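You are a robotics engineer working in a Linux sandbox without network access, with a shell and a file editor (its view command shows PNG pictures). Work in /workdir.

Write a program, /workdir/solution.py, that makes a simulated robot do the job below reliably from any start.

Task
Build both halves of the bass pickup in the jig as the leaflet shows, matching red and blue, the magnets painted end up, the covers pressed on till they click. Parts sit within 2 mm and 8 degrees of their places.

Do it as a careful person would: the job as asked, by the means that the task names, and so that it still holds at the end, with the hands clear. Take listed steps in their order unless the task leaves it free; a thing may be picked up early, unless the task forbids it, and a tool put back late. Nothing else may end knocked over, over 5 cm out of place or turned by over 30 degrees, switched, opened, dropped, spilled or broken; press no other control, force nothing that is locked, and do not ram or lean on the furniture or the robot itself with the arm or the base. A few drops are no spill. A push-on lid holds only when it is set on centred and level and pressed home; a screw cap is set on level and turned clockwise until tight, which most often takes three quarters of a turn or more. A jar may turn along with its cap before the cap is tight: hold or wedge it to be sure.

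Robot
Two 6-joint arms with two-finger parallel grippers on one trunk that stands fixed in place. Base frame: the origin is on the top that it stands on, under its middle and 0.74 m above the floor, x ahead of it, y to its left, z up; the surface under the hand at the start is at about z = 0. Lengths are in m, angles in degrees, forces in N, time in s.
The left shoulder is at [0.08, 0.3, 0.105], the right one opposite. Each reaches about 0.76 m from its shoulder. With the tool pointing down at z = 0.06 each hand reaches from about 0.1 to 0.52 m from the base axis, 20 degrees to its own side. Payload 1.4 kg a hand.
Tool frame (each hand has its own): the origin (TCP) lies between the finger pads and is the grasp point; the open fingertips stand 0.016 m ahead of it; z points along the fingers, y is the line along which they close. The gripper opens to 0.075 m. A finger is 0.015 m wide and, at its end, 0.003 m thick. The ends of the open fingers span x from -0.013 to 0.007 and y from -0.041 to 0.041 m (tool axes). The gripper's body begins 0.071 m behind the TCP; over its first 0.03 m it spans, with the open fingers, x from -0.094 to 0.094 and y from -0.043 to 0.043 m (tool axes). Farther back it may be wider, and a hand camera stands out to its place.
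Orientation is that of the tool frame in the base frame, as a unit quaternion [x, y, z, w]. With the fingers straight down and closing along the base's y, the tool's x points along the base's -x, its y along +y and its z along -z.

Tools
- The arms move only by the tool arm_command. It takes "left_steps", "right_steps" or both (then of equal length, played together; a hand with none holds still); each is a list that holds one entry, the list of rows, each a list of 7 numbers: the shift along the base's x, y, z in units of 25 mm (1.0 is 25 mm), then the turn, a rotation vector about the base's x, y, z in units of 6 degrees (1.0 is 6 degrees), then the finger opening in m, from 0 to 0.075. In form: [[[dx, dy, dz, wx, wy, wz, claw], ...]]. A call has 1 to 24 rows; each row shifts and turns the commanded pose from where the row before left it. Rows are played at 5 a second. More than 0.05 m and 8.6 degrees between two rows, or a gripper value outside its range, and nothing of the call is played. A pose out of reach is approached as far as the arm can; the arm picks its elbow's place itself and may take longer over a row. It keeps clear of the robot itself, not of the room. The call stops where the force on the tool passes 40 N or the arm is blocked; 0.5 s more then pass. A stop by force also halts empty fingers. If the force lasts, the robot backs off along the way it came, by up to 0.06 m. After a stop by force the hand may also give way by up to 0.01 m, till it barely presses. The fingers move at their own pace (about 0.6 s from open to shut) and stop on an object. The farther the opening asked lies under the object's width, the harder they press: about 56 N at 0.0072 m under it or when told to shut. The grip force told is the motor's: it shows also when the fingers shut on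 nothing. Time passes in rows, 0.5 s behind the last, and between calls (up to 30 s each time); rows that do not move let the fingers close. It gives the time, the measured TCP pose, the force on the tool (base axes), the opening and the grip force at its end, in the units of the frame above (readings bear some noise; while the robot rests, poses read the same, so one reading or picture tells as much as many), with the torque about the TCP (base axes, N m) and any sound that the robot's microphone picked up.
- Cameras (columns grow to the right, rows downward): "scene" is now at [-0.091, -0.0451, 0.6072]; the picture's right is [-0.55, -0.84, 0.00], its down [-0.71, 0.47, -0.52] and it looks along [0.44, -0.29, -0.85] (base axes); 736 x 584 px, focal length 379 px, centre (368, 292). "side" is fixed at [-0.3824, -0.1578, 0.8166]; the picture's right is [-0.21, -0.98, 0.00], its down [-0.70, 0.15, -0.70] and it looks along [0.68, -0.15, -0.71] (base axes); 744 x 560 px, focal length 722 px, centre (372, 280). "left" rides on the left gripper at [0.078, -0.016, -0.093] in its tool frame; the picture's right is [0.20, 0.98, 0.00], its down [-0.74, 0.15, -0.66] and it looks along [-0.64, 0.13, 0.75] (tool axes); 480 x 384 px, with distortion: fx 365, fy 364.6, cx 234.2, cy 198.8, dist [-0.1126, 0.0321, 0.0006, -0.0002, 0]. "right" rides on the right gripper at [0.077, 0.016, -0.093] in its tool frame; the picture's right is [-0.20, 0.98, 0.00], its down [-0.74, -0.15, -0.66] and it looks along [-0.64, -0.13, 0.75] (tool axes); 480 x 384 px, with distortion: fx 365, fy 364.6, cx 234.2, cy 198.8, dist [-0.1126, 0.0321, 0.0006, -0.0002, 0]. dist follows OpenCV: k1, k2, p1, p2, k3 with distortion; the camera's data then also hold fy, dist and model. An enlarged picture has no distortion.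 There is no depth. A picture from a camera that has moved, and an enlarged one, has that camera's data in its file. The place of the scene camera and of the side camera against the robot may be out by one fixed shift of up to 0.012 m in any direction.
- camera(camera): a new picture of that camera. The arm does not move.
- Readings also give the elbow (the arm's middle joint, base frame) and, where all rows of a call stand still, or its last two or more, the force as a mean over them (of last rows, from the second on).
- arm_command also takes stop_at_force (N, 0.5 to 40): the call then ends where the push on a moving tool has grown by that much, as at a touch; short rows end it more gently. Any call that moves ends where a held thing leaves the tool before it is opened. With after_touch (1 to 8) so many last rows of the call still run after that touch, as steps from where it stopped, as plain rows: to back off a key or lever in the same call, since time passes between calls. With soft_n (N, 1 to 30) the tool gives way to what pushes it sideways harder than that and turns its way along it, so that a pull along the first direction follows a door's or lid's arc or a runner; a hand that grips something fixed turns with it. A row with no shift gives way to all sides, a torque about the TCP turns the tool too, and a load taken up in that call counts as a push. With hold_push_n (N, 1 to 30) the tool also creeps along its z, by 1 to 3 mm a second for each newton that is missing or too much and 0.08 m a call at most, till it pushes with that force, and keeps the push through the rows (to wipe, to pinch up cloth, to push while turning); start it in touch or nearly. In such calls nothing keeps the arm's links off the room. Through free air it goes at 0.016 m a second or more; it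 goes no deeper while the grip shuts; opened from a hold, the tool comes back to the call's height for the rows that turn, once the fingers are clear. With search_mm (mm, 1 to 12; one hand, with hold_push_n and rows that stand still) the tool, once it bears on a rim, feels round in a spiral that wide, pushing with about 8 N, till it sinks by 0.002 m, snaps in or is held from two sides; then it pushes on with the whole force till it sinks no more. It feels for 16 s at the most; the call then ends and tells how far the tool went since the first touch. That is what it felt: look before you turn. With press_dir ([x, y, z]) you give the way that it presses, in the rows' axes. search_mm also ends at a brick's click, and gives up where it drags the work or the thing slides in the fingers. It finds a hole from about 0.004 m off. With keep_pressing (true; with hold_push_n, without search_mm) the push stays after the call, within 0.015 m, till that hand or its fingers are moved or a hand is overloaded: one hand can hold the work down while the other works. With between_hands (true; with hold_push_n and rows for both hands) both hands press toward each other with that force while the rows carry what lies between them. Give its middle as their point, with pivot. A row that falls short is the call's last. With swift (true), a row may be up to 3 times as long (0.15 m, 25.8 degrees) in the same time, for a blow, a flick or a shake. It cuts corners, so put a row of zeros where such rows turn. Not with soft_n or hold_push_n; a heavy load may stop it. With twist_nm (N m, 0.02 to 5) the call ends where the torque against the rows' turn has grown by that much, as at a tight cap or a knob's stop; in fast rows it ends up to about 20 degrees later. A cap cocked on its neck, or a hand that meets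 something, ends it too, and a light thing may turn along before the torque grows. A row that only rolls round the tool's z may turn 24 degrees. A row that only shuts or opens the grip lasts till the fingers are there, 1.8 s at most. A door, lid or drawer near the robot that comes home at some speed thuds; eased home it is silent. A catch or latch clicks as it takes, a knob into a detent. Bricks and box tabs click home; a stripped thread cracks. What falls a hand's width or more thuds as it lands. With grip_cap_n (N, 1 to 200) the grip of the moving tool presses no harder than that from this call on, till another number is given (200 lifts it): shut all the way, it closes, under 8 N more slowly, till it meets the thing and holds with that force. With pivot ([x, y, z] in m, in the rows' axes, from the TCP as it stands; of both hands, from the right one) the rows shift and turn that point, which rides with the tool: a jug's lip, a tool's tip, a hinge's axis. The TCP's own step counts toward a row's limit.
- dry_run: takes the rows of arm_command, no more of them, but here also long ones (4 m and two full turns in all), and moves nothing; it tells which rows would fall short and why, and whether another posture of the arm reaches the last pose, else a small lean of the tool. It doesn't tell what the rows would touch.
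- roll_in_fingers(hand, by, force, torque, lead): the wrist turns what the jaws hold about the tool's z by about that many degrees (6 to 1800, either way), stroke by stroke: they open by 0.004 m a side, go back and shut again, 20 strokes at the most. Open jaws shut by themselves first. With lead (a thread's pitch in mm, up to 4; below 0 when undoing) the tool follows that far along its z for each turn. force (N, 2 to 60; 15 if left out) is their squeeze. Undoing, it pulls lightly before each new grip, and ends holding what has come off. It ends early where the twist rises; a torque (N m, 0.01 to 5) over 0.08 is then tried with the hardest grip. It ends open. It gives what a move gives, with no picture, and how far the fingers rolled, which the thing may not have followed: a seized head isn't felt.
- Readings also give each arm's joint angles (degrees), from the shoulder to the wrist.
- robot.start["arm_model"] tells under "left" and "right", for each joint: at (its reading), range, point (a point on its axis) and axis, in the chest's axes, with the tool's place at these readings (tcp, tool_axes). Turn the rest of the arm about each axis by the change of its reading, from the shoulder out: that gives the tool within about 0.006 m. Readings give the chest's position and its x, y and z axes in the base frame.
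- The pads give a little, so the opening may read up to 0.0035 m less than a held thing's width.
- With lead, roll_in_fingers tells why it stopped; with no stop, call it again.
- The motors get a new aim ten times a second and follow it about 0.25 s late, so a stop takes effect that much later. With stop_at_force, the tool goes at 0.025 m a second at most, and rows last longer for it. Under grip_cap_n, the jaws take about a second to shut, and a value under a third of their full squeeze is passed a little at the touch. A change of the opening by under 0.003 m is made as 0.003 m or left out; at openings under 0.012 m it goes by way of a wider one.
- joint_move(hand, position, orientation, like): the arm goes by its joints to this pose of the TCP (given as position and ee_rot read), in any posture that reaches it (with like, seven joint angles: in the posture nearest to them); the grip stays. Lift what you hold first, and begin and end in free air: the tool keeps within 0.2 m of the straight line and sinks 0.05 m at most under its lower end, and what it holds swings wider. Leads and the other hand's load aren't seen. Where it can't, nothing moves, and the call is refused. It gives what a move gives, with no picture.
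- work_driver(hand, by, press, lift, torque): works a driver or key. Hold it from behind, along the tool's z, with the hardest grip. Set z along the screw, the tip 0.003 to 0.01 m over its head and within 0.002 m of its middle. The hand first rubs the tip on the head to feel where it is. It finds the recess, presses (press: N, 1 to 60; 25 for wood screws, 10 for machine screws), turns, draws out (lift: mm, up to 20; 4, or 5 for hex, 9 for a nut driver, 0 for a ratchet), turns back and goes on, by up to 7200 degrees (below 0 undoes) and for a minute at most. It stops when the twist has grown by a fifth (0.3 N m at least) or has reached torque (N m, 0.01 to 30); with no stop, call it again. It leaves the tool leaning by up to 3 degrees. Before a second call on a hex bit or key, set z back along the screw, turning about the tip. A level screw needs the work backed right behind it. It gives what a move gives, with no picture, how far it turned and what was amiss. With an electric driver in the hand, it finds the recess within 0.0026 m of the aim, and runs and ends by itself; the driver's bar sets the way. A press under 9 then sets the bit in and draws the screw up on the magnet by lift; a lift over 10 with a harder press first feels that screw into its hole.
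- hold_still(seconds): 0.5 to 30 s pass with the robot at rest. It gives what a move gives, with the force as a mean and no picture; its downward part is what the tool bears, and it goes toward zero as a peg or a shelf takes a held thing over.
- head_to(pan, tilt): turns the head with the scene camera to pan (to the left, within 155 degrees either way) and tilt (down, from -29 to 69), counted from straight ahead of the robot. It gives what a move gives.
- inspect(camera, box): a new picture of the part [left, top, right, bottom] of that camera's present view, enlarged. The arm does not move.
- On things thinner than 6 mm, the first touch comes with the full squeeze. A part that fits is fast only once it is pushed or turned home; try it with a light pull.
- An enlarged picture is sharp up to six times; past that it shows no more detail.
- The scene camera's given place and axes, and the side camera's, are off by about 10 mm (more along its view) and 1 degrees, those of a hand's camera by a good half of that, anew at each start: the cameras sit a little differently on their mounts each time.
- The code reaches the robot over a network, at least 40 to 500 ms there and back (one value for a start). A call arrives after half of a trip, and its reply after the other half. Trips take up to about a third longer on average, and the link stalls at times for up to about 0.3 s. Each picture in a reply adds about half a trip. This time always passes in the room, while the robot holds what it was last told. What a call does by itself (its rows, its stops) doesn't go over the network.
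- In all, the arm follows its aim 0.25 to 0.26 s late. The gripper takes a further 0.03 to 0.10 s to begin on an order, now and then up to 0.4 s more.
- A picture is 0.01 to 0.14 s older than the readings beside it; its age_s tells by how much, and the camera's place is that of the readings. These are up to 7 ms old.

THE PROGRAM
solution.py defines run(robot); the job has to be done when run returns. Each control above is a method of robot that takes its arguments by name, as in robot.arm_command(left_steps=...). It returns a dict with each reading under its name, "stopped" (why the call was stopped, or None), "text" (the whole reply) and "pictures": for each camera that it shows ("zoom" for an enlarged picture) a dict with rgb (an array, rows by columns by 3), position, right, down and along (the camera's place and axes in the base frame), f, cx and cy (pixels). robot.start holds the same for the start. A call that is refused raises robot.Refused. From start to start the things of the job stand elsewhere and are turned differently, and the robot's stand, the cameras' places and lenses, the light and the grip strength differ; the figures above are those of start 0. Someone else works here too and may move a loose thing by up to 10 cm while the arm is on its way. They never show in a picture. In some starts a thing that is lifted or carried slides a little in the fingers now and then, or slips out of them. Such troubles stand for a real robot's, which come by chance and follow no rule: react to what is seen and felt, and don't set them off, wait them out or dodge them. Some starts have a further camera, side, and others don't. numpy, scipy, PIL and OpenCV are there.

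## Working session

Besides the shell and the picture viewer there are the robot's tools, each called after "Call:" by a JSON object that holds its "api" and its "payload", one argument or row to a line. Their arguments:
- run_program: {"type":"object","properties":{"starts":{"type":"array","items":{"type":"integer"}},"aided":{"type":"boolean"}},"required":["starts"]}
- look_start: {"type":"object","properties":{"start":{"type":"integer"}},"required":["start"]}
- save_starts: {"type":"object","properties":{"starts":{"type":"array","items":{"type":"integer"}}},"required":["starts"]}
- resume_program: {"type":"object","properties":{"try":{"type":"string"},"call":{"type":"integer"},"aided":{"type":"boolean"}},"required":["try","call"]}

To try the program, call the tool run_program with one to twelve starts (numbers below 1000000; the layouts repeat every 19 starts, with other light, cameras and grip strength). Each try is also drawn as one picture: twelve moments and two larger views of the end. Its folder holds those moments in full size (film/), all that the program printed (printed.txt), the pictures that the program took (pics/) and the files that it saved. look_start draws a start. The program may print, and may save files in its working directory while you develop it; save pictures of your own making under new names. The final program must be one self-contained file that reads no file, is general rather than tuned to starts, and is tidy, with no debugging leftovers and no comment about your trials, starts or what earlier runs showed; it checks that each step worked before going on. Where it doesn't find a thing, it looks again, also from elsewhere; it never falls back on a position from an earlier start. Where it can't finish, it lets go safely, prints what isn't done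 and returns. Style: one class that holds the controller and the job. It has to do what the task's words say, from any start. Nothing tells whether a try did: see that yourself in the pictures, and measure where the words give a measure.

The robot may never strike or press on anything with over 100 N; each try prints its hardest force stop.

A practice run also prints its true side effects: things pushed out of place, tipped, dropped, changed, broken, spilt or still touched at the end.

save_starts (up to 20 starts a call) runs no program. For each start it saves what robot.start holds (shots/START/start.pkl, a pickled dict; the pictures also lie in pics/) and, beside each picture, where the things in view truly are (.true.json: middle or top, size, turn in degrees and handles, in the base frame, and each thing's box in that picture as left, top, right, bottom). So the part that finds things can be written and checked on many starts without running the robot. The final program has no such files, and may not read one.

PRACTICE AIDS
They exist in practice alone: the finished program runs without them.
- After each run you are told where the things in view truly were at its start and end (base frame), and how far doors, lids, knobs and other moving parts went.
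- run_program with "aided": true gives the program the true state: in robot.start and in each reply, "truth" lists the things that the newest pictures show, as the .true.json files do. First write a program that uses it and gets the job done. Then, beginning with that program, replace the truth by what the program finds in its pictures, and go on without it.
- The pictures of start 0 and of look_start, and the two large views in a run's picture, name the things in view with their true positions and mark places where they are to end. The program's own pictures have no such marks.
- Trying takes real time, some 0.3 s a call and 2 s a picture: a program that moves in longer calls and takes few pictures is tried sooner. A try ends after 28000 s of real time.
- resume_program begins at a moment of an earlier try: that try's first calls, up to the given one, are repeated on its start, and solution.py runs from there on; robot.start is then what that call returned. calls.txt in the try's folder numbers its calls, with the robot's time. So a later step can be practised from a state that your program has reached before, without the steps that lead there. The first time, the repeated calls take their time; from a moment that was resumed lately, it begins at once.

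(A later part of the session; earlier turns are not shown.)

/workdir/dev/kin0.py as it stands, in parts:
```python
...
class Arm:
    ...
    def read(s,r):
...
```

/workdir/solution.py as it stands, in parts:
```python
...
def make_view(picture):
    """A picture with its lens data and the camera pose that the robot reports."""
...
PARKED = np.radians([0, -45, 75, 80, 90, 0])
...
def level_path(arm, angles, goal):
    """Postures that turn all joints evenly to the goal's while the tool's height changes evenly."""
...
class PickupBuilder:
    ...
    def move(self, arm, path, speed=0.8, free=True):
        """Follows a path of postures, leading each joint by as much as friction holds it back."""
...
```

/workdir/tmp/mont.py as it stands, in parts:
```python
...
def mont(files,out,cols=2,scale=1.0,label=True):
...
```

```bash
cd /workdir && cat exp/e2.py; cat tmp/lst.py; cat tmp/mont.py; ls tmp shots/0 shots/0/pics; python3 tmp/lst.py | head -60
```

```text
import pickle, time
np.set_printoptions(precision=2,suppress=True,linewidth=200)
class Dev(PickupBuilder):
    def main(self):
        self.shots=[];R=self.robot
        for arm in self.arms: self.move(arm,level_path(arm,arm.angles,PARKED))
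        def keep(tag,r,**k): self.shots.append(dict(tag=tag,pic=list(r['pictures'].values())[0],truth=r.get('truth'),**k))
        keep('scene',R.camera(camera='scene'))
        if 'side' in R.start['pictures']: keep('side',R.camera(camera='side'))
        v=make_view(self.shots[0]['pic']);L=self.shots[0]['truth'];L=L['things'] if isinstance(L,dict) else L
        px=project(v,apply(inv(v.pose),np.array([t['centre'] for t in L if 'leaf' not in t['name']])*1000));lo=px.min(0)-20;hi=px.max(0)+20
        w=v.size*v.focal[0]/1000
        for x in np.linspace(lo[0],hi[0]-w[0],2):
            for y in np.linspace(lo[1],hi[1]-w[1],2):
                a=np.clip([x,y],0,v.size-w);keep('tile',R.inspect(camera='scene',box=[int(k) for k in (*a,*(a+w))]))
        arm=self.arms[int(R.start['head pan, tilt'][0]<0)];arm.opening=40.
        for t in L:
            if t['name'] not in('base plate','pickup cover'): continue
            p=np.array(t['centre'])*1000;d=p[:2]-arm.points[0,:2];r=np.clip(norm(d),200,400);p[:2]=arm.points[0,:2]+d/norm(d)*r
            if norm(p[:2])<190: continue
            q=posture_for(arm,pose(p[0],p[1],85,rz=np.arctan2(d[1],d[0]))@pose(ry=-(r-200)/200*25*DEG)@DOWN)
            self.move(arm,level_path(arm,arm.angles,q));keep('hand',R.camera(camera=arm.name),cam=self.tool(arm)@arm.mount,tool=self.tool(arm))
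        if arm.name=='left' and abs(R.start['head pan, tilt'][0])<8: self.probe(arm)
    def probe(self,arm):
        R=self.robot;arm.opening=30.
        for tilt in (45,52,60):
            G=lambda z:pose(560,430,z,rz=15*DEG)@pose(ry=-tilt*DEG)@pose(1,0,16)@DOWN
            self.move(arm,level_path(arm,arm.angles,posture_for(arm,G(70))))
            for z in (40,25,15,5,-5):
                self.straight(arm,G(z),.2,False);print(tilt,z,apply(self.tool(arm),(1,0,16)),arm.force,lean(self.tool(arm)@DOWN)/DEG)
                if arm.force[2]>3.5: break
            self.straight(arm,G(70),.3,False)
        q0=posture_for(arm,pose(260,200,100,rz=-.5)@DOWN);self.move(arm,level_path(arm,arm.angles,q0))
        rng=np.random.default_rng(0);D=[]
        while len(D)<260:
            if len(D)%2: a=rng.uniform(-1,2.3);r=rng.uniform(70,170);p=np.array([np.cos(a),np.sin(a)])*r
            else: a=rng.uniform(-2,1);r=rng.uniform(80,190);p=arm.points[0,:2]+np.array([np.cos(a),np.sin(a)])*r
            q=posture_for(arm,pose(*p,rng.choice([5,60]),rz=rng.uniform(-3.14,3.14))@pose(ry=-rng.uniform(-30,40)*DEG)@pose(1,0,16)@DOWN)
            if q is None: continue
            B=np.vstack([carried(hand_balls(30,arm.mount[:3,3]),tool_pose(arm,q)),arm_balls(arm,q)]);c=clearance(B,self.trunk)
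            if not -25<c<35: continue
            r=R.dry_run(left_steps=[[x[0] for x in self.rows(arm,np.linspace(arm.command,q,4)[1:],False)]]);r.pop('truth',0)
            D.append((q,c,r))
        pickle.dump((arm,D),open('dry.pkl','wb'))
def run(robot):
    e=Dev(robot)
    try: e.main()
    except Exception:
        import traceback;print(traceback.format_exc())
    pickle.dump(e.shots,open('shots.pkl','wb'));print(' '*3000)
import json,numpy as np,cv2
S=700
tiles=[]
allim=np.full((1100,900,3),255,np.uint8)
for i in range(19):
    th=json.load(open(f'shots/{i}/pics/000_scene.true.json'))['things']
    s=''
    for t in th:
        c=t['centre']
        dl=np.hypot(c[0]-.06,c[1]-.3);dr=np.hypot(c[0]-.06,c[1]+.3)
        n=''.join(w[0] for w in t['name'].split())
        s+=f" {n}({c[0]*1000:.0f},{c[1]*1000:.0f},{t['foot_top_z'][0]*1000:.0f}{',T%d'%t['tilt'] if t['tilt'] else ''}|{dl*100:.0f},{dr*100:.0f})"
    print(i,s)
import sys,cv2,numpy as np
def mont(files,out,cols=2,scale=1.0,label=True):
    ims=[]
    for f in files:
        im=cv2.imread(f) if isinstance(f,str) else f
        if scale!=1: im=cv2.resize(im,None,fx=scale,fy=scale,interpolation=cv2.INTER_AREA if scale<1 else cv2.INTER_CUBIC)
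        if label and isinstance(f,str): cv2.putText(im,f.split('/')[-1][:-4],(3,14),0,0.5,(0,255,255),1)
        ims.append(im)
    h=max(i.shape[0] for i in ims);w=max(i.shape[1] for i in ims)
    rows=(len(ims)+cols-1)//cols
    M=np.zeros((rows*h,cols*w,3),np.uint8)
    for k,i in enumerate(ims): M[k//cols*h:k//cols*h+i.shape[0],k%cols*w:k%cols*w+i.shape[1]]=i
    cv2.imwrite(out,M)
if __name__=='__main__':
    mont(sys.argv[4:],sys.argv[1],int(sys.argv[2]),float(sys.argv[3]))
shots/0:
pics
start.pkl

shots/0/pics:
000_left.json
000_left.png
000_left.true.json
000_right.json
000_right.png
000_right.true.json
000_scene.json
000_scene.png
000_scene.true.json
000_side.json
000_side.png
000_side.true.json

tmp:
S15.pkl
a.png
b.png
c.png
fing.py
lst.py
m0.png
m1.png
m2.png
m3.png
m4.png
mont.py
nudge.pkl
parts.py
plot.py
t.py
0  bp(421,-49,0|50,44) rc(226,-214,0|54,19) rm(162,-35,0|35,28) rm(101,-73,6|38,23) rm(192,-154,0|47,20) rm(231,-85,0|42,27) bp(436,-515,0|90,43) bc(463,-119,0|58,44) bm(481,-275,0|71,42) bm(348,-292,0|66,29) bm(621,-275,0|80,56) bm(564,-418,0|88,52) pc(298,-3,0|39,38) pc(567,-178,0|70,52) mh(479,-349,0|77,42) pl(571,41,0|57,61)
1  bp(217,123,0|24,45) rc(249,-9,0|36,35) rm(149,67,0|25,38) rm(190,2,0|33,33) rm(306,-48,0|43,35) rm(437,-120,0|56,42) bp(351,-12,0|43,41) bc(723,-222,0|84,67) bm(451,-157,0|60,42) bm(471,-390,6|80,42) bm(503,-401,6|83,45) bm(601,-345,0|84,54) pc(194,-209,0|53,16) pc(546,-274,0|75,49) mh(487,-396,0|82,44) pl(565,63,0|56,62)
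2  bp(236,-354,0|68,18) rc(410,-230,0|64,36) rm(105,-32,0|34,27) rm(191,45,0|29,37) rm(221,-130,0|46,23) rm(335,-98,0|48,34) bp(363,-434,0|79,33) bc(523,-532,0|95,52) bm(397,-271,0|66,34) bm(421,-363,6|75,37) bm(547,-423,0|87,50) bm(597,-485,0|95,57) pc(171,-69,0|39,26) pc(483,-286,0|72,42) pl(477,-42,0|54,49) mh(436,-369,0|77,38)
3  bp(396,-47,0|48,42) rc(151,-162,0|47,17) rm(283,73,0|32,43) rm(154,-40,6|35,28) rm(231,-31,0|37,32) rm(321,-25,0|42,38) bp(616,-362,0|86,56) bc(510,-195,0|67,46) bm(447,-129,0|58,42) bm(463,-243,0|68,41) bm(415,-419,0|80,37) bm(485,-287,0|72,43) pc(249,-219,0|55,21) pc(296,-295,0|64,24) mh(479,-349,0|77,42) pl(629,-33,0|66,63)
4  bp(626,249,0|57,79) rc(521,173,0|48,66) rm(342,339,0|28,70) rm(396,236,6|34,63) rm(373,212,6|33,60) rm(179,285,0|12,60) bp(399,62,0|41,50) bc(142,144,0|18,45) bm(110,86,0|22,39) bm(232,-89,6|43,27) bm(199,-99,6|42,24) bm(-56,57,0|27,38) pc(331,-34,0|43,38) pc(236,249,0|18,58) mh(385,224,0|33,62) mh(216,-94,0|42,26)
5  bp(307,-11,0|40,38) rc(273,243,0|22,58) rm(431,386,0|38,78) rm(509,249,0|45,71) rm(463,221,0|41,66) rm(255,59,0|31,41) bp(214,176,0|20,50) bc(102,114,0|19,42) bm(260,19,0|34,38) bm(162,-50,6|36,27) bm(146,-80,6|39,24) pc(433,116,0|42,56) pc(240,-129,0|47,25) mh(450,320,0|39,73) mh(154,-65,0|38,25) pl(556,-11,0|59,57)
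6  bp(485,-165,0|63,45) rc(431,-58,0|52,44) rm(178,23,0|30,34) rm(347,-32,0|44,39) rm(157,-109,6|42,21) rm(273,-5,0|37,36) bp(560,-404,0|86,51) bc(449,-298,0|71,39) bm(300,-244,0|59,25) bm(316,-374,6|72,27) bm(486,-368,0|79,43) bm(463,-498,0|89,45) pc(383,-6,0|44,44) pc(584,-260,0|77,53) mh(328,-385,0|74,28) mh(141,-105,0|41,21)
7  bp(235,176,0|21,51) rc(379,-5,0|44,43) rm(94,94,0|21,40) rm(146,-28,6|34,29) rm(175,-46,6|36,28) rm(417,-61,0|51,43) bp(478,-95,0|58,47) bc(248,-260,0|59,19) bm(384,-273,0|66,33) bm(434,-354,6|75,38) bm(627,-335,0|85,57) bm(610,-402,0|89,56) pc(220,-189,0|51,19) pc(562,-190,0|70,51) mh(443,-368,0|77,39) pl(559,79,0|55,63)
8  bp(419,53,0|44,50) rc(519,161,0|48,65) rm(444,469,0|42,86) rm(336,464,0|32,81) rm(474,197,0|43,65) rm(286,286,0|23,63) bp(211,19,0|32,35) bc(-43,102,0|22,41) bm(244,138,0|25,48) bm(155,232,6|12,54) bm(125,-41,0|35,27) pc(590,232,0|53,75) pc(319,57,0|36,44) mh(450,391,0|40,79) mh(146,218,0|12,53) pl(623,27,0|63,65)
9  bp(343,91,0|35,48) rc(474,229,0|42,67) rm(499,319,0|44,76) rm(566,345,0|51,82) rm(429,373,6|38,77) rm(257,387,0|22,71) bp(236,59,0|30,40) bc(437,138,0|41,58) bm(230,239,0|18,57) bm(239,53,3|31,40) bm(108,188,6|12,49) bm(50,85,0|22,39) pc(293,486,0|30,82) pc(263,-13,0|37,35) mh(441,385,0|39,78) pl(554,29,0|56,59)
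10  bp(409,-72,0|51,42) rc(348,-16,0|43,40) rm(75,-79,0|38,22) rm(317,83,0|34,46) rm(212,-35,6|37,31) rm(425,-4,0|48,47) bp(518,-311,0|76,46) bc(497,-179,0|65,45) bm(417,-284,0|68,36) bm(517,-300,3|75,46) bm(525,-221,0|70,47) pc(229,-165,0|49,22) pc(465,-130,0|59,44) mh(479,-349,0|77,42) pl(580,15,0|59,61) mh(195,-31,0|36,30)
11  bp(189,101,0|24,42) rc(161,-294,0|60,10) rm(234,26,0|32,37) rm(206,18,0|32,35) rm(228,-38,0|38,31) rm(425,-12,0|48,46) bp(456,-138,0|59,43) bc(469,-45,0|54,48) bm(497,-88,0|58,49) bm(475,-277,0|71,42) bm(533,-332,0|79,47) bm(610,-343,0|85,55) pc(288,-10,0|38,37) pc(385,-59,0|48,40) mh(479,-349,0|77,42) mh(175,-45,0|36,28)
12  bp(532,334,0|47,79) rc(550,195,0|50,70) rm(491,450,0|46,87) rm(338,390,6|29,74) rm(417,275,0|36,68) rm(477,185,0|43,64) bp(63,125,0|18,43) bc(39,-132,0|43,17) bm(342,58,0|37,46) bm(201,12,6|32,34) bm(85,-22,0|32,28) bm(96,41,0|26,34) pc(394,14,0|44,46) pc(295,-38,0|41,35) mh(326,378,0|28,73) mh(185,9,0|32,33)
13  bp(257,151,0|25,49) rc(12,-119,0|42,19) rm(-19,95,0|22,40) rm(180,238,0|14,55) rm(134,-93,0|40,22) rm(101,-107,0|41,20) bp(606,-301,0|81,55) bc(422,-52,0|50,44) bm(232,-217,0|54,19) bm(352,-284,6|65,29) bm(485,-228,0|68,43) bm(483,-347,0|77,43) pc(345,-18,0|43,40) pc(440,-154,0|59,41) mh(367,-292,0|67,31) pl(568,18,0|58,60)
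14  bp(71,87,0|21,39) rc(68,-157,0|46,14) rm(132,-50,0|36,26) rm(211,-50,0|38,29) rm(109,-98,6|40,21) rm(161,-11,0|33,31) bp(182,-223,0|54,14) bc(400,-318,0|71,34) bm(339,-85,0|48,35) bm(295,-398,6|74,25) bm(309,-429,6|77,28) bm(451,-289,0|71,39) pc(264,50,0|32,41) pc(394,-128,0|54,38) mh(302,-413,0|75,27) pl(531,12,0|55,56)
15  bp(430,-2,0|48,48) rc(116,55,0|25,36) rm(339,431,0|31,78) rm(315,345,0|26,69) rm(171,275,0|11,59) rm(422,94,0|42,54) bp(366,-229,0|61,31) bc(116,-130,0|43,18) bm(358,29,0|40,44) bm(164,-90,0|40,23) bm(249,-177,6|51,23) bm(175,-126,0|44,21) pc(330,231,0|28,60) pc(424,-81,0|53,42) mh(242,295,0|18,62) mh(250,-160,0|50,24)
16  bp(316,138,0|30,51) rc(250,-301,0|63,19) rm(173,21,0|30,34) rm(154,-42,6|35,27) rm(258,-50,0|40,32) rm(364,-80,0|49,38) bp(735,-313,0|91,68) bc(517,-258,0|72,46) bm(568,-213,0|72,52) bm(662,-219,0|79,61) pc(426,-34,0|50,45) pc(338,-367,0|72,29) mh(476,-396,0|81,43) mh(165,-55,0|37,27) pl(601,18,0|61,63)
17  bp(543,326,0|48,79) rc(379,390,0|33,76) rm(568,271,0|51,76) rm(505,124,0|48,61) rm(419,130,0|40,56) bp(164,-89,0|40,24) bc(82,80,0|22,38) bm(221,55,0|29,39) bm(164,190,6|15,50) bm(142,164,6|16,47) bm(40,-102,0|40,20) pc(497,182,0|45,65) pc(370,12,0|42,44) mh(450,320,0|39,73) pl(509,-94,0|60,49) mh(153,177,0|15,49)
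18  bp(194,-205,0|52,16) rc(346,-264,0|63,29) rm(103,7,0|30,31) rm(194,13,6|32,34) rm(222,-6,6|35,34) rm(272,-72,0|43,31) bp(523,-166,0|66,48) bc(616,-261,0|79,56) bm(446,-226,0|65,39) bm(446,-404,6|80,40) bm(720,-285,0|88,66) bm(601,-306,0|81,54) pc(455,-104,0|57,44) pc(357,-13,0|43,41) mh(462,-411,0|82,42) mh(208,4,0|33,34)
```

View /workdir/start0/pics/000_scene.png

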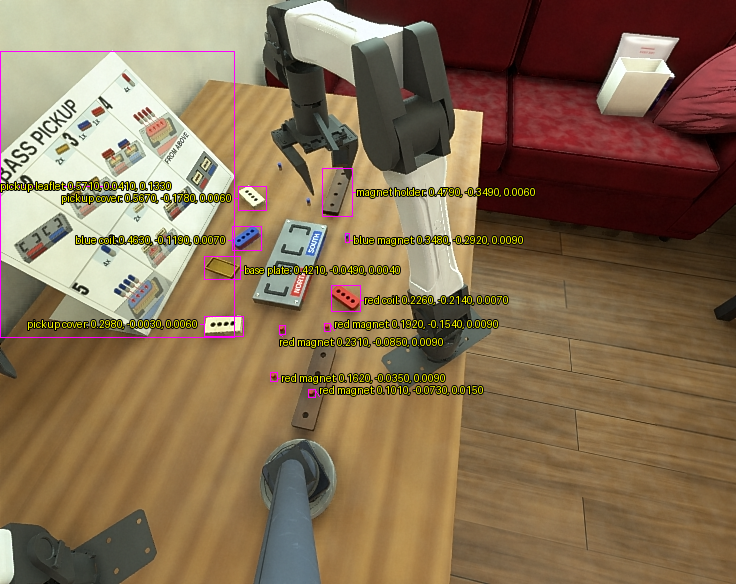

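```bash
cd /workdir && cut -c1-230 runs/011_start15/printed.txt | head -90
```

```text
4 KEYS {"left joints allow a turn about the tool's z of"}
4 fingers 0.9316239316239316 [ 76.92 -12.08 -85.95]
4 jig 0.9946949602122016 [278.22  77.87   2.05  -1.58  -0.31 -92.33]
4 cal [-0.    0.15  0.11 -0.15  1.4   0.04] [282.4   83.02] -92.3081604708149 0.10537285318415399
9 jig 0.9926470588235294 [284.48  81.8    0.75  -0.04   0.01 -92.52]
9 cal [-0.    0.25  0.06 -0.19  1.37  1.76] [283.05  81.22] -90.69631054553906 0.5393732585906719
15 base plate far 0.9754098360655737 [ 3.17  0.47  0.52  0.05 -0.59  0.24]
18  near 12 0.9 [432.2   -1.74   0.21   0.42   1.11  -0.68] err [ 1.76  0.56  3.74  0.27 -0.96  0.01]
20  near 0 0.86 [431.93  -1.64  -0.03   0.53   1.14  -0.63] err [-0.86 -0.04 -1.02  0.29 -0.28 -0.05]
23  near 0 0.88 [432.    -1.52   0.19   0.62   1.12  -0.52] err [-0.98 -0.42  0.02  0.21 -0.04 -0.  ]
26 KEYS {'left_mean force', 'right_mean force'}
26 grip 28.8 30.5 [ 0.97 -0.36  0.89]
26  gripped 0.8 [-0.74  0.13 -0.16  0.15 -0.02  0.28]
34   above 0.74 0.96 H [-0.66  0.1  -0.26  0.16  0.08  0.4 ] e [-0.29  0.08 27.91 -0.37 -0.26 -0.1 ] F [ 0.7 -0.2  0.5] ([286, 128, 51], 89.0, 3, [0.045, 0.056])
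45 OFF (0, 1.2) nudges 3 eff [ 2.1  -0.01  0.13 -0.02]
48   drop 0.70 0.82 H [ 0.13  0.31 -0.91  0.03 -0.37  0.14] e [ 0.31  0.53 -0.07 -0.84  0.15 -0.01] F [-0.4 -1.5  2.6] ([286, 128, 23], 90.0, 2, [0.018, 0.029])
62 OFF (1.2, 0) nudges 6 eff [ 2.79 -0.38  0.14  0.08]
64   drop 0.69 0.84 H [-0.21  0.19 -0.61 -0.   -0.24  0.29] e [ 0.04  0.15 -0.02 -0.54  1.13 -0.02] F [-1.1  0.3 -0.9] ([286, 128, 23], 89.0, 2, [0.018, 0.028])
68 OFF (0, 0) nudges 1 eff [2.64 0.18 0.13 0.04]
71   drop 0.72 0.84 H [-0.16  0.24 -0.66 -0.   -0.29  0.29] e [ 0.35  0.25  0.28 -0.82  0.12  0.  ] F [-0.5  0.9  3.7] ([286, 128, 23], 90.0, 2, [0.018, 0.029])
73   down 0.71 0.82 H [-0.24  0.22 -0.59 -0.02 -0.21  0.33] e [ 0.18  0.47  0.35  0.16 -0.16  0.16] F [0.3 0.1 2.2] ([286, 128, 23], 90.0, 2, [0.018, 0.029])
78  after 0.9918032786885246 [-0.16  0.17 -0.04  0.    0.06 -0.36] ([286, 128, 22], 90.0, 0, [0.018, 0.026])
84 red coil far 1.0 [ 2.28 -2.49  0.57  0.01  0.16 -0.55]
87  near 12 0.98 [118.09  53.22   0.66  -0.73  -0.41   6.7 ] err [-2.19 -1.36  2.3  -0.54  0.38 -0.2 ]
90  near 0 1.0 [117.32  53.45   0.69  -1.03  -0.52   6.63] err [-1.62 -1.28 -0.69 -0.11 -0.03 -0.25]
92  near 0 0.98 [116.76  53.03   0.97  -1.12  -0.47   6.51] err [ 0.17  0.2   0.21 -0.12 -0.1   0.09]
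95 grip 23.400000000000002 27.0 [ 0.77 -1.21  0.22]
95  gripped 0.95 [ 0.33 -0.06  0.25 -0.38  0.09 -0.05]
103   above 0.97 0.97 H [ 0.46 -0.08  0.09 -0.39  0.01 -0.11] e [ 0.69  2.46 25.74  0.01  0.25 -0.32] F [-1.2  0.  -0.8] ([289, 128, 54], 89.0, 1, [0.047, 0.061])
118 OFF (0, 1.2) nudges 6 eff [ 1.81 -0.4  -0.16  0.02]
121   drop 0.98 0.84 H [ 0.65 -0.1  -0.09 -0.66 -0.12 -0.05] e [-0.57  0.75  3.56 -0.89  0.33  0.04] F [ 0.  -1.9  1.8] ([287, 129, 32], 90.0, 0, [0.025, 0.04])
133 OFF (1.2, 0) nudges 4 eff [ 1.17 -0.14 -0.07 -0.04]
136   drop 0.92 0.83 H [ 0.57 -0.07 -0.03 -0.62 -0.09 -0.09] e [ 0.32 -0.9   1.25 -0.83  0.62  0.09] F [ 0.3 -0.5  0.4] ([285, 128, 30], 90.0, 1, [0.023, 0.037])
142 OFF (0, 0) nudges 2 eff [ 1.23  0.09 -0.09  0.08]
144   drop 0.98 0.81 H [ 0.65 -0.09 -0.12 -0.74 -0.13 -0.08] e [-0.19 -0.14  3.28 -0.52  0.33 -0.04] F [-0.2 -1.1  1.2] ([286, 129, 32], 90.0, 1, [0.025, 0.039])
146   down 0.90 0.78 H [ 0.63 -0.11 -0.07 -0.82 -0.13 -0.05] e [-0.22 -0.33 -0.49  0.07 -0.14  0.04] F [-0.1  0.1  2. ] ([286, 129, 28], 90.0, 1, [0.021, 0.035])
151  after 0.9924812030075187 [-0.4  -0.67 -0.05 -0.01  0.1   0.24] ([285, 129, 28], 90.0, 0, [0.021, 0.035])
158 red magnet far 1.0 [-1.58  5.15 -1.27  0.12 -0.37 -0.  ]
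161  near 12 0.97 [311.68 349.36  -1.72   0.84   0.75  10.  ] err [-1.58  1.41 -1.38 -0.02 -0.09 -0.08]
163  near 0 0.98 [312.27 348.6   -2.1    0.7    0.88  10.  ] err [ 0.25  0.46 -0.77  0.04 -0.21 -0.15]
166 grip 6.4 47.2 [0.34 0.12 0.34]
166  gripped 0.64 [ 0.31 -0.06 -0.62  0.16  1.09 -0.15]
176   above 0.87 0.93 H [-0.12 -0.14  0.09 -0.18  0.87 -0.15] e [ 0.75 -1.09 37.51 -0.78 -0.22  0.07] F [-0.7  0.8  0.5] ([285, 110, 67], -32.0, 1, [0.058, 0.077])
181 OFF (0, 0) nudges 1 eff [ 2.37 -0.15  0.18]
184   drop 0.70 0.87 H [-0.3  -0.21  0.37 -0.34  0.75 -0.14] e [-0.84 -0.57 11.77 -1.58  0.59  0.  ] F [ 0.8 -0.3  0.8] ([285, 111, 41], -32.0, 1, [0.032, 0.051])
200 OFF (0, 0.7) nudges 6 eff [ 4.21 -0.16 -0.35]
203   drop 0.80 0.90 H [-0.38 -0.27  0.48 -0.48  0.76 -0.14] e [-0.58  0.53 13.47 -0.41  0.65 -0.01] F [-1.3  0.1  0.4] ([286, 111, 43], -33.0, 0, [0.034, 0.052])
217 OFF (0, 1.4) nudges 6 eff [ 2.04 -0.24 -0.15]
220   drop 0.78 0.91 H [-0.37 -0.27  0.49 -0.45  0.69 -0.14] e [-0.35  0.69 13.32  0.17 -0.12 -0.04] F [-2.2  1.4  1.4] ([286, 111, 43], -33.0, 1, [0.034, 0.052])
234 OFF (0, 2.1) nudges 6 eff [ 4.23 -0.04  0.03]
236   drop 0.76 0.91 H [-0.35 -0.24  0.43 -0.4   0.76 -0.14] e [ 0.03  2.32 14.53 -0.03  0.49 -0.1 ] F [-0.5  1.2  2.1] ([288, 111, 44], -33.0, 0, [0.035, 0.054])
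251 OFF (1.2, 0) nudges 6 eff [ 1.29  0.74 -0.11]
253   drop 0.73 0.90 H [-0.4  -0.26  0.51 -0.39  0.73 -0.14] e [ 1.61  0.66 14.42 -0.07  0.11 -0.05] F [-1.3  0.9  3.5] ([287, 109, 44], -34.0, 1, [0.035, 0.054])
267 OFF (-1.2, 0) nudges 6 eff [ 1.27 -0.22 -0.26]
270   drop 0.75 0.89 H [ 0.53 -0.1  -0.23 -0.29 -0.29 -0.14] e [-0.49  0.02 12.43 -0.38 -1.02  0.41] F [-0.2 -0.3  1.9] ([286, 112, 43], -33.0, 1, [0.034, 0.052])
284 OFF (0, 0) nudges 6 eff [ 3.3  -0.08  0.08]
287   drop 0.68 0.89 H [ 0.46 -0.08 -0.27 -0.19  0.05 -0.14] e [-0.64 -0.35 10.87 -1.18  1.71  0.06] F [-0.9  0.7  0.1] ([285, 112, 41], -34.0, 2, [0.032, 0.05])
290   down 0.49 0.82 H [ 0.47 -0.08 -0.27 -0.2   0.03 -0.14] e [-0.27 -0.41  4.8  -0.6   0.03 -0.07] F [ 0.9 -1.   0.2] ([285, 111, 35], -35.0, 1, [0.025, 0.044])
295  after 0.6086956521739131 [-0.05 -0.42 -0.01  0.01 -0.    0.  ] ([285, 111, 30], -35.0, 0, [0.021, 0.04])
302 red magnet far 1.0 [-1.36  5.6  -1.2   0.08 -0.34 -0.  ]
305  near 12 0.99 [335.38 435.22  -1.57   0.98   0.98  20.  ] err [-0.12 -0.6  -1.18  0.   -0.16 -0.14]
308  near 0 0.99 [335.18 434.75  -1.48   0.83   1.08  20.  ] err [-0.38  0.19 -0.49  0.08  0.1  -0.08]
310 grip 6.7 42.6 [-0.12 -0.11  1.08]
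310  gripped 0.72 [-0.24 -0.14 -0.36  0.58  0.56 -0.05]
320   above 0.75 0.84 H [-0.33 -0.14 -0.29  0.67  0.97 -0.05] e [ 0.77 -1.04 36.93 -0.8   0.2  -0.09] F [ 1.  -0.1 -0.2] ([284, 133, 67], -31.0, 2, [0.057, 0.076])
324 OFF (0, 2.5) nudges 0 eff [ 2.64 -0.61 -1.34]
326   drop 0.53 0.79 H [-0.2  -0.1  -0.47  0.83  0.99 -0.05] e [-1.41  3.01 13.97 -0.77  0.44  0.  ] F [-0.4  0.   5.5] ([288, 135, 44], -31.0, 2, [0.035, 0.054])
344 TEXT the left tool went since the first touch: [-0.0003, -0.0004, -0.0002]
344 KEYS {'the left tool went since the first touch'}
344   searched 0.56 0.85 H [-0.15 -0.02 -0.52  0.96  0.9  -0.05] e [-1.38  3.19 13.49  1.34  1.23 -0.53] F [-0.28 -0.2   6.84] ([289, 135, 44], -32.0, 0, [0.035, 0.053])
347   up 0.66 0.85 H [-0.11 -0.01 -0.61  0.99  1.05 -0.05] e [-7.1  -4.92 33.65 -0.98  3.19 -0.64] F [ 0.2  0.8 -1.5] ([281, 141, 64], -32.0, 3, [0.054, 0.073])
347 lead before [-1.16 -0.13 -3.79  2.68 -0.7  -0.89]
349 moved by [-0.08  0.07 -0.03  0.09  0.11 -0.03]
349   synced 0.61 0.63 H [-0.08  0.   -0.67  0.96  1.12 -0.05] e [-9.19 -4.56 33.48 -1.45  3.12 -0.38] F [-0.1  0.7  0.7] ([281, 141, 64], -32.0, 3, [0.055, 0.074])
353 OFF (2.5, 0) nudges 0 eff [3.29 0.46 1.93]
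355   drop 0.50 0.90 H [-0.11 -0.02 -0.62  1.01  1.28 -0.05] e [ 4.14 -0.99 13.68  0.1   1.18 -0.3 ] F [-0.9  0.   5.2] ([285, 130, 44], -32.0, 1, [0.035, 0.054])
373 TEXT the left tool went since the first touch: [0.0, -0.0002, -0.0001]
373   searched 0.52 0.86 H [-0.32 -0.03 -0.25  1.04  1.47 -0.05] e [ 3.95 -0.91 13.86  0.7   1.72  0.08] F [-0.23  0.09  6.79] ([285, 130, 44], -31.0, 1, [0.035, 0.053])
377   up 0.70 0.87 H [-0.35 -0.04 -0.14  1.13  1.06 -0.05] e [-0.76 -7.74 33.45 -1.26  2.92 -0.15] F [ 0.3  0.3 -0.1] ([278, 134, 63], -32.0, 3, [0.054, 0.073])
377 lead before [-0.45 -0.5  -3.62  2.93 -0.96 -0.42]
378 moved by [-0.19  0.08 -0.01  0.09  0.04 -0.02]
378   synced 0.72 0.59 H [-0.26 -0.02 -0.27  1.11  0.99 -0.05] e [-2.74 -7.49 33.28 -1.71  2.66  0.35] F [ 0.1  0.5 -0.9] ([278, 134, 63], -32.0, 3, [0.054, 0.073])
386 OFF (0, 0) nudges 2 eff [ 2.31 -0.08  0.01]
389   drop 0.45 0.82 H [-0.2  -0.01 -0.45  1.09  0.93 -0.05] e [-1.2  -0.34 10.92 -0.76  1.64 -0.07] F [ 0.7 -0.1  0.3] ([285, 135, 41], -32.0, 2, [0.031, 0.05])
392   down 0.42 0.76 H [-1.03 -0.01 -0.85  1.09  1.2  -0.05] e [-1.   -0.11  4.48 -0.19  0.34 -0.07] F [ 0.9 -0.7  0.6] ([285, 134, 35], -32.0, 2, [0.026, 0.045])
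396  after 0.6956521739130435 [ 0.19 -0.08  0.   -0.    0.    0.  ] ([285, 134, 30], -32.0, 0, [0.021, 0.04])
                                                                                                                                                                                                                                      
```

```bash
cd /workdir && cat > tmp/t.py <<'E'
exec(open('/workdir/dev/tools.py').read())
ims=[]
for s in (20,23,28,32,34,35):
    S=pickle.load(open(f'runs/012_start{s}/shots.pkl','rb'))
    print(s,[x['tag'] for x in S], S[0]['pic']['rgb'].shape,S[0]['pic']['f'])
    ims.append(S[0]['pic']['rgb'][:,:,::-1].copy())
mont(ims,'tmp/a.png',3,.85)
print(json.dumps(S[0]['truth'])[:1500])
E
python3 tmp/t.py
```

```text
20 ['scene', 'side', 'tile', 'tile', 'tile', 'tile', 'hand', 'hand', 'hand', 'hand'] (584, 736, 3) 323.3
23 ['scene', 'side', 'tile', 'tile', 'tile', 'tile', 'hand', 'hand', 'hand', 'hand'] (584, 736, 3) 305.1
28 ['scene', 'side', 'tile', 'tile', 'tile', 'tile', 'hand', 'hand', 'hand', 'hand'] (584, 736, 3) 321.1
32 ['scene', 'side', 'tile', 'tile', 'tile', 'tile', 'hand', 'hand', 'hand', 'hand'] (584, 736, 3) 321.5
34 ['scene', 'side', 'tile', 'tile', 'tile', 'tile', 'hand', 'hand', 'hand', 'hand'] (584, 736, 3) 274.9
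35 ['scene', 'side', 'tile', 'tile', 'tile', 'tile', 'hand', 'hand', 'hand', 'hand'] (584, 736, 3) 339.1
[{"name": "base plate", "centre": [0.316, 0.138, 0.004], "size": [0.062, 0.03, 0.008], "yaw": -165.0, "tilt": 0, "foot_top_z": [0.0, 0.008]}, {"name": "red coil", "centre": [0.25, -0.301, 0.007], "size": [0.056, 0.024, 0.014], "yaw": -31.0, "tilt": 0, "foot_top_z": [0.0, 0.014]}, {"name": "red magnet", "centre": [0.173, 0.021, 0.009], "size": [0.008, 0.008, 0.019], "yaw": -121.0, "tilt": 0, "foot_top_z": [0.0, 0.019]}, {"name": "red magnet", "centre": [0.154, -0.042, 0.015], "size": [0.008, 0.008, 0.019], "yaw": -49.0, "tilt": 0, "foot_top_z": [0.006, 0.025]}, {"name": "red magnet", "centre": [0.258, -0.05, 0.009], "size": [0.008, 0.008, 0.019], "yaw": 27.0, "tilt": 0, "foot_top_z": [0.0, 0.019]}, {"name": "red magnet", "centre": [0.364, -0.08, 0.009], "size": [0.008, 0.008, 0.019], "yaw": 93.0, "tilt": 0, "foot_top_z": [0.0, 0.019]}, {"name": "base plate", "centre": [0.735, -0.313, 0.004], "size": [0.062, 0.03, 0.008], "yaw": -12.0, "tilt": 0, "foot_top_z": [0.0, 0.008]}, {"name": "blue coil", "centre": [0.517, -0.258, 0.007], "size": [0.056, 0.024, 0.014], "yaw": 54.0, "tilt": 0, "foot_top_z": [0.0, 0.014]}, {"name": "blue magnet", "centre": [0.301, -0.215, 0.009], "size": [0.008, 0.008, 0.019], "yaw": -149.0, "tilt": 0, "foot_top_z": [0.0, 0.019]}, {"name": "blue magnet", "centre": [0.568, -0.213, 0.009], "size": [0.008, 0.008, 0.019], "yaw": -178.0, "tilt": 0, "foot_top_z": [0.0, 0.019]}, {"name": "blue magnet", "centre": [0.662, -0.219, 0.009], "size": [0.008, 0.008, 0.0
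```

View /workdir/tmp/a.png

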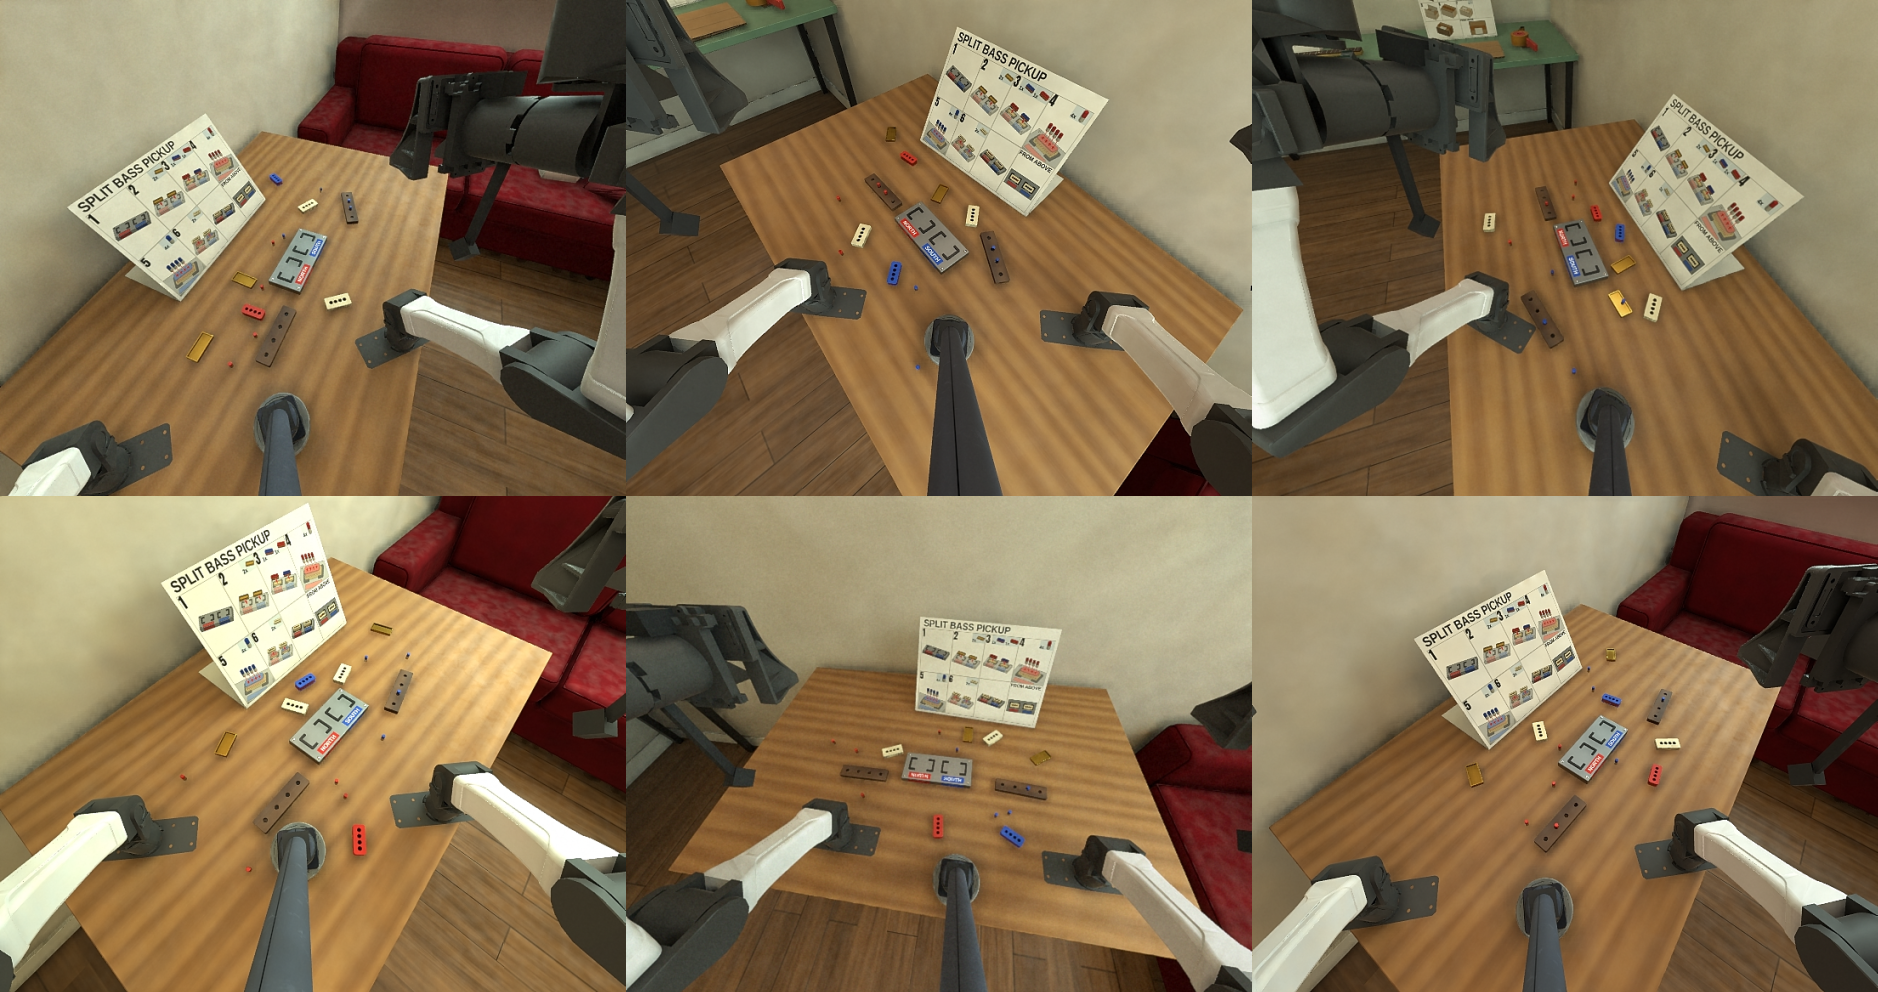

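```bash
cd /workdir && cat > src/n_look.py <<'E'

    # ------------------------------------------------------------ looking

    def overview(self, camera):
        """A fixed camera's whole view, pieced together from enlarged pictures."""
        plain = self.robot.camera(camera=camera)["pictures"][camera]
        zoom, size = int(np.ceil(1100 / plain["f"])), np.array(plain["rgb"].shape[1::-1])
        whole = {key: plain[key] for key in ("position", "right", "down", "along")}
        whole.update({key: zoom * plain[key] for key in ("f", "cx", "cy")}, rgb=cv2.resize(plain["rgb"], zoom * size))
        for tile in np.ndindex(zoom, zoom):
            area = np.r_[tile * size // zoom, np.add(tile, 1) * size // zoom].tolist()
            piece = self.robot.inspect(camera=camera, box=area)["pictures"]["zoom"]
            scale = whole["f"] / piece["f"]
            shift = [whole[key] - 0.5 - scale * (piece[key] - 0.5) for key in ("cx", "cy")]
            cv2.warpAffine(piece["rgb"], np.c_[scale * np.eye(2), shift], zoom * size, whole["rgb"],
                           borderMode=cv2.BORDER_TRANSPARENT)
        return make_view(whole)
E
cat > exp/e3.py <<'E'

import pickle, time
class Dev(PickupBuilder):
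    def main(self):
        self.shots=[];R=self.robot
        for arm in self.arms: self.move(arm,level_path(arm,arm.angles,PARKED))
        t=time.time();v=self.overview('scene');print(time.time()-t,v.size,v.focal)
        v.rgb=cv2.imencode('.png',(v.rgb+.5).astype(np.uint8))[1]
        self.shots.append(dict(tag='overview',view=v,truth=R.camera(camera='scene').get('truth')))
def run(robot):
    e=Dev(robot)
    try: e.main()
    except Exception:
        import traceback;print(traceback.format_exc())
    pickle.dump(e.shots,open('shots.pkl','wb'));print(' '*3000)
E
cat src/[a-n]_*.py exp/e3.py > solution.py; df -h /workdir | tail -1; du -sh runs
```

```text
/dev/vda        252G  2.1G   80G   3% /
625M	runs
```

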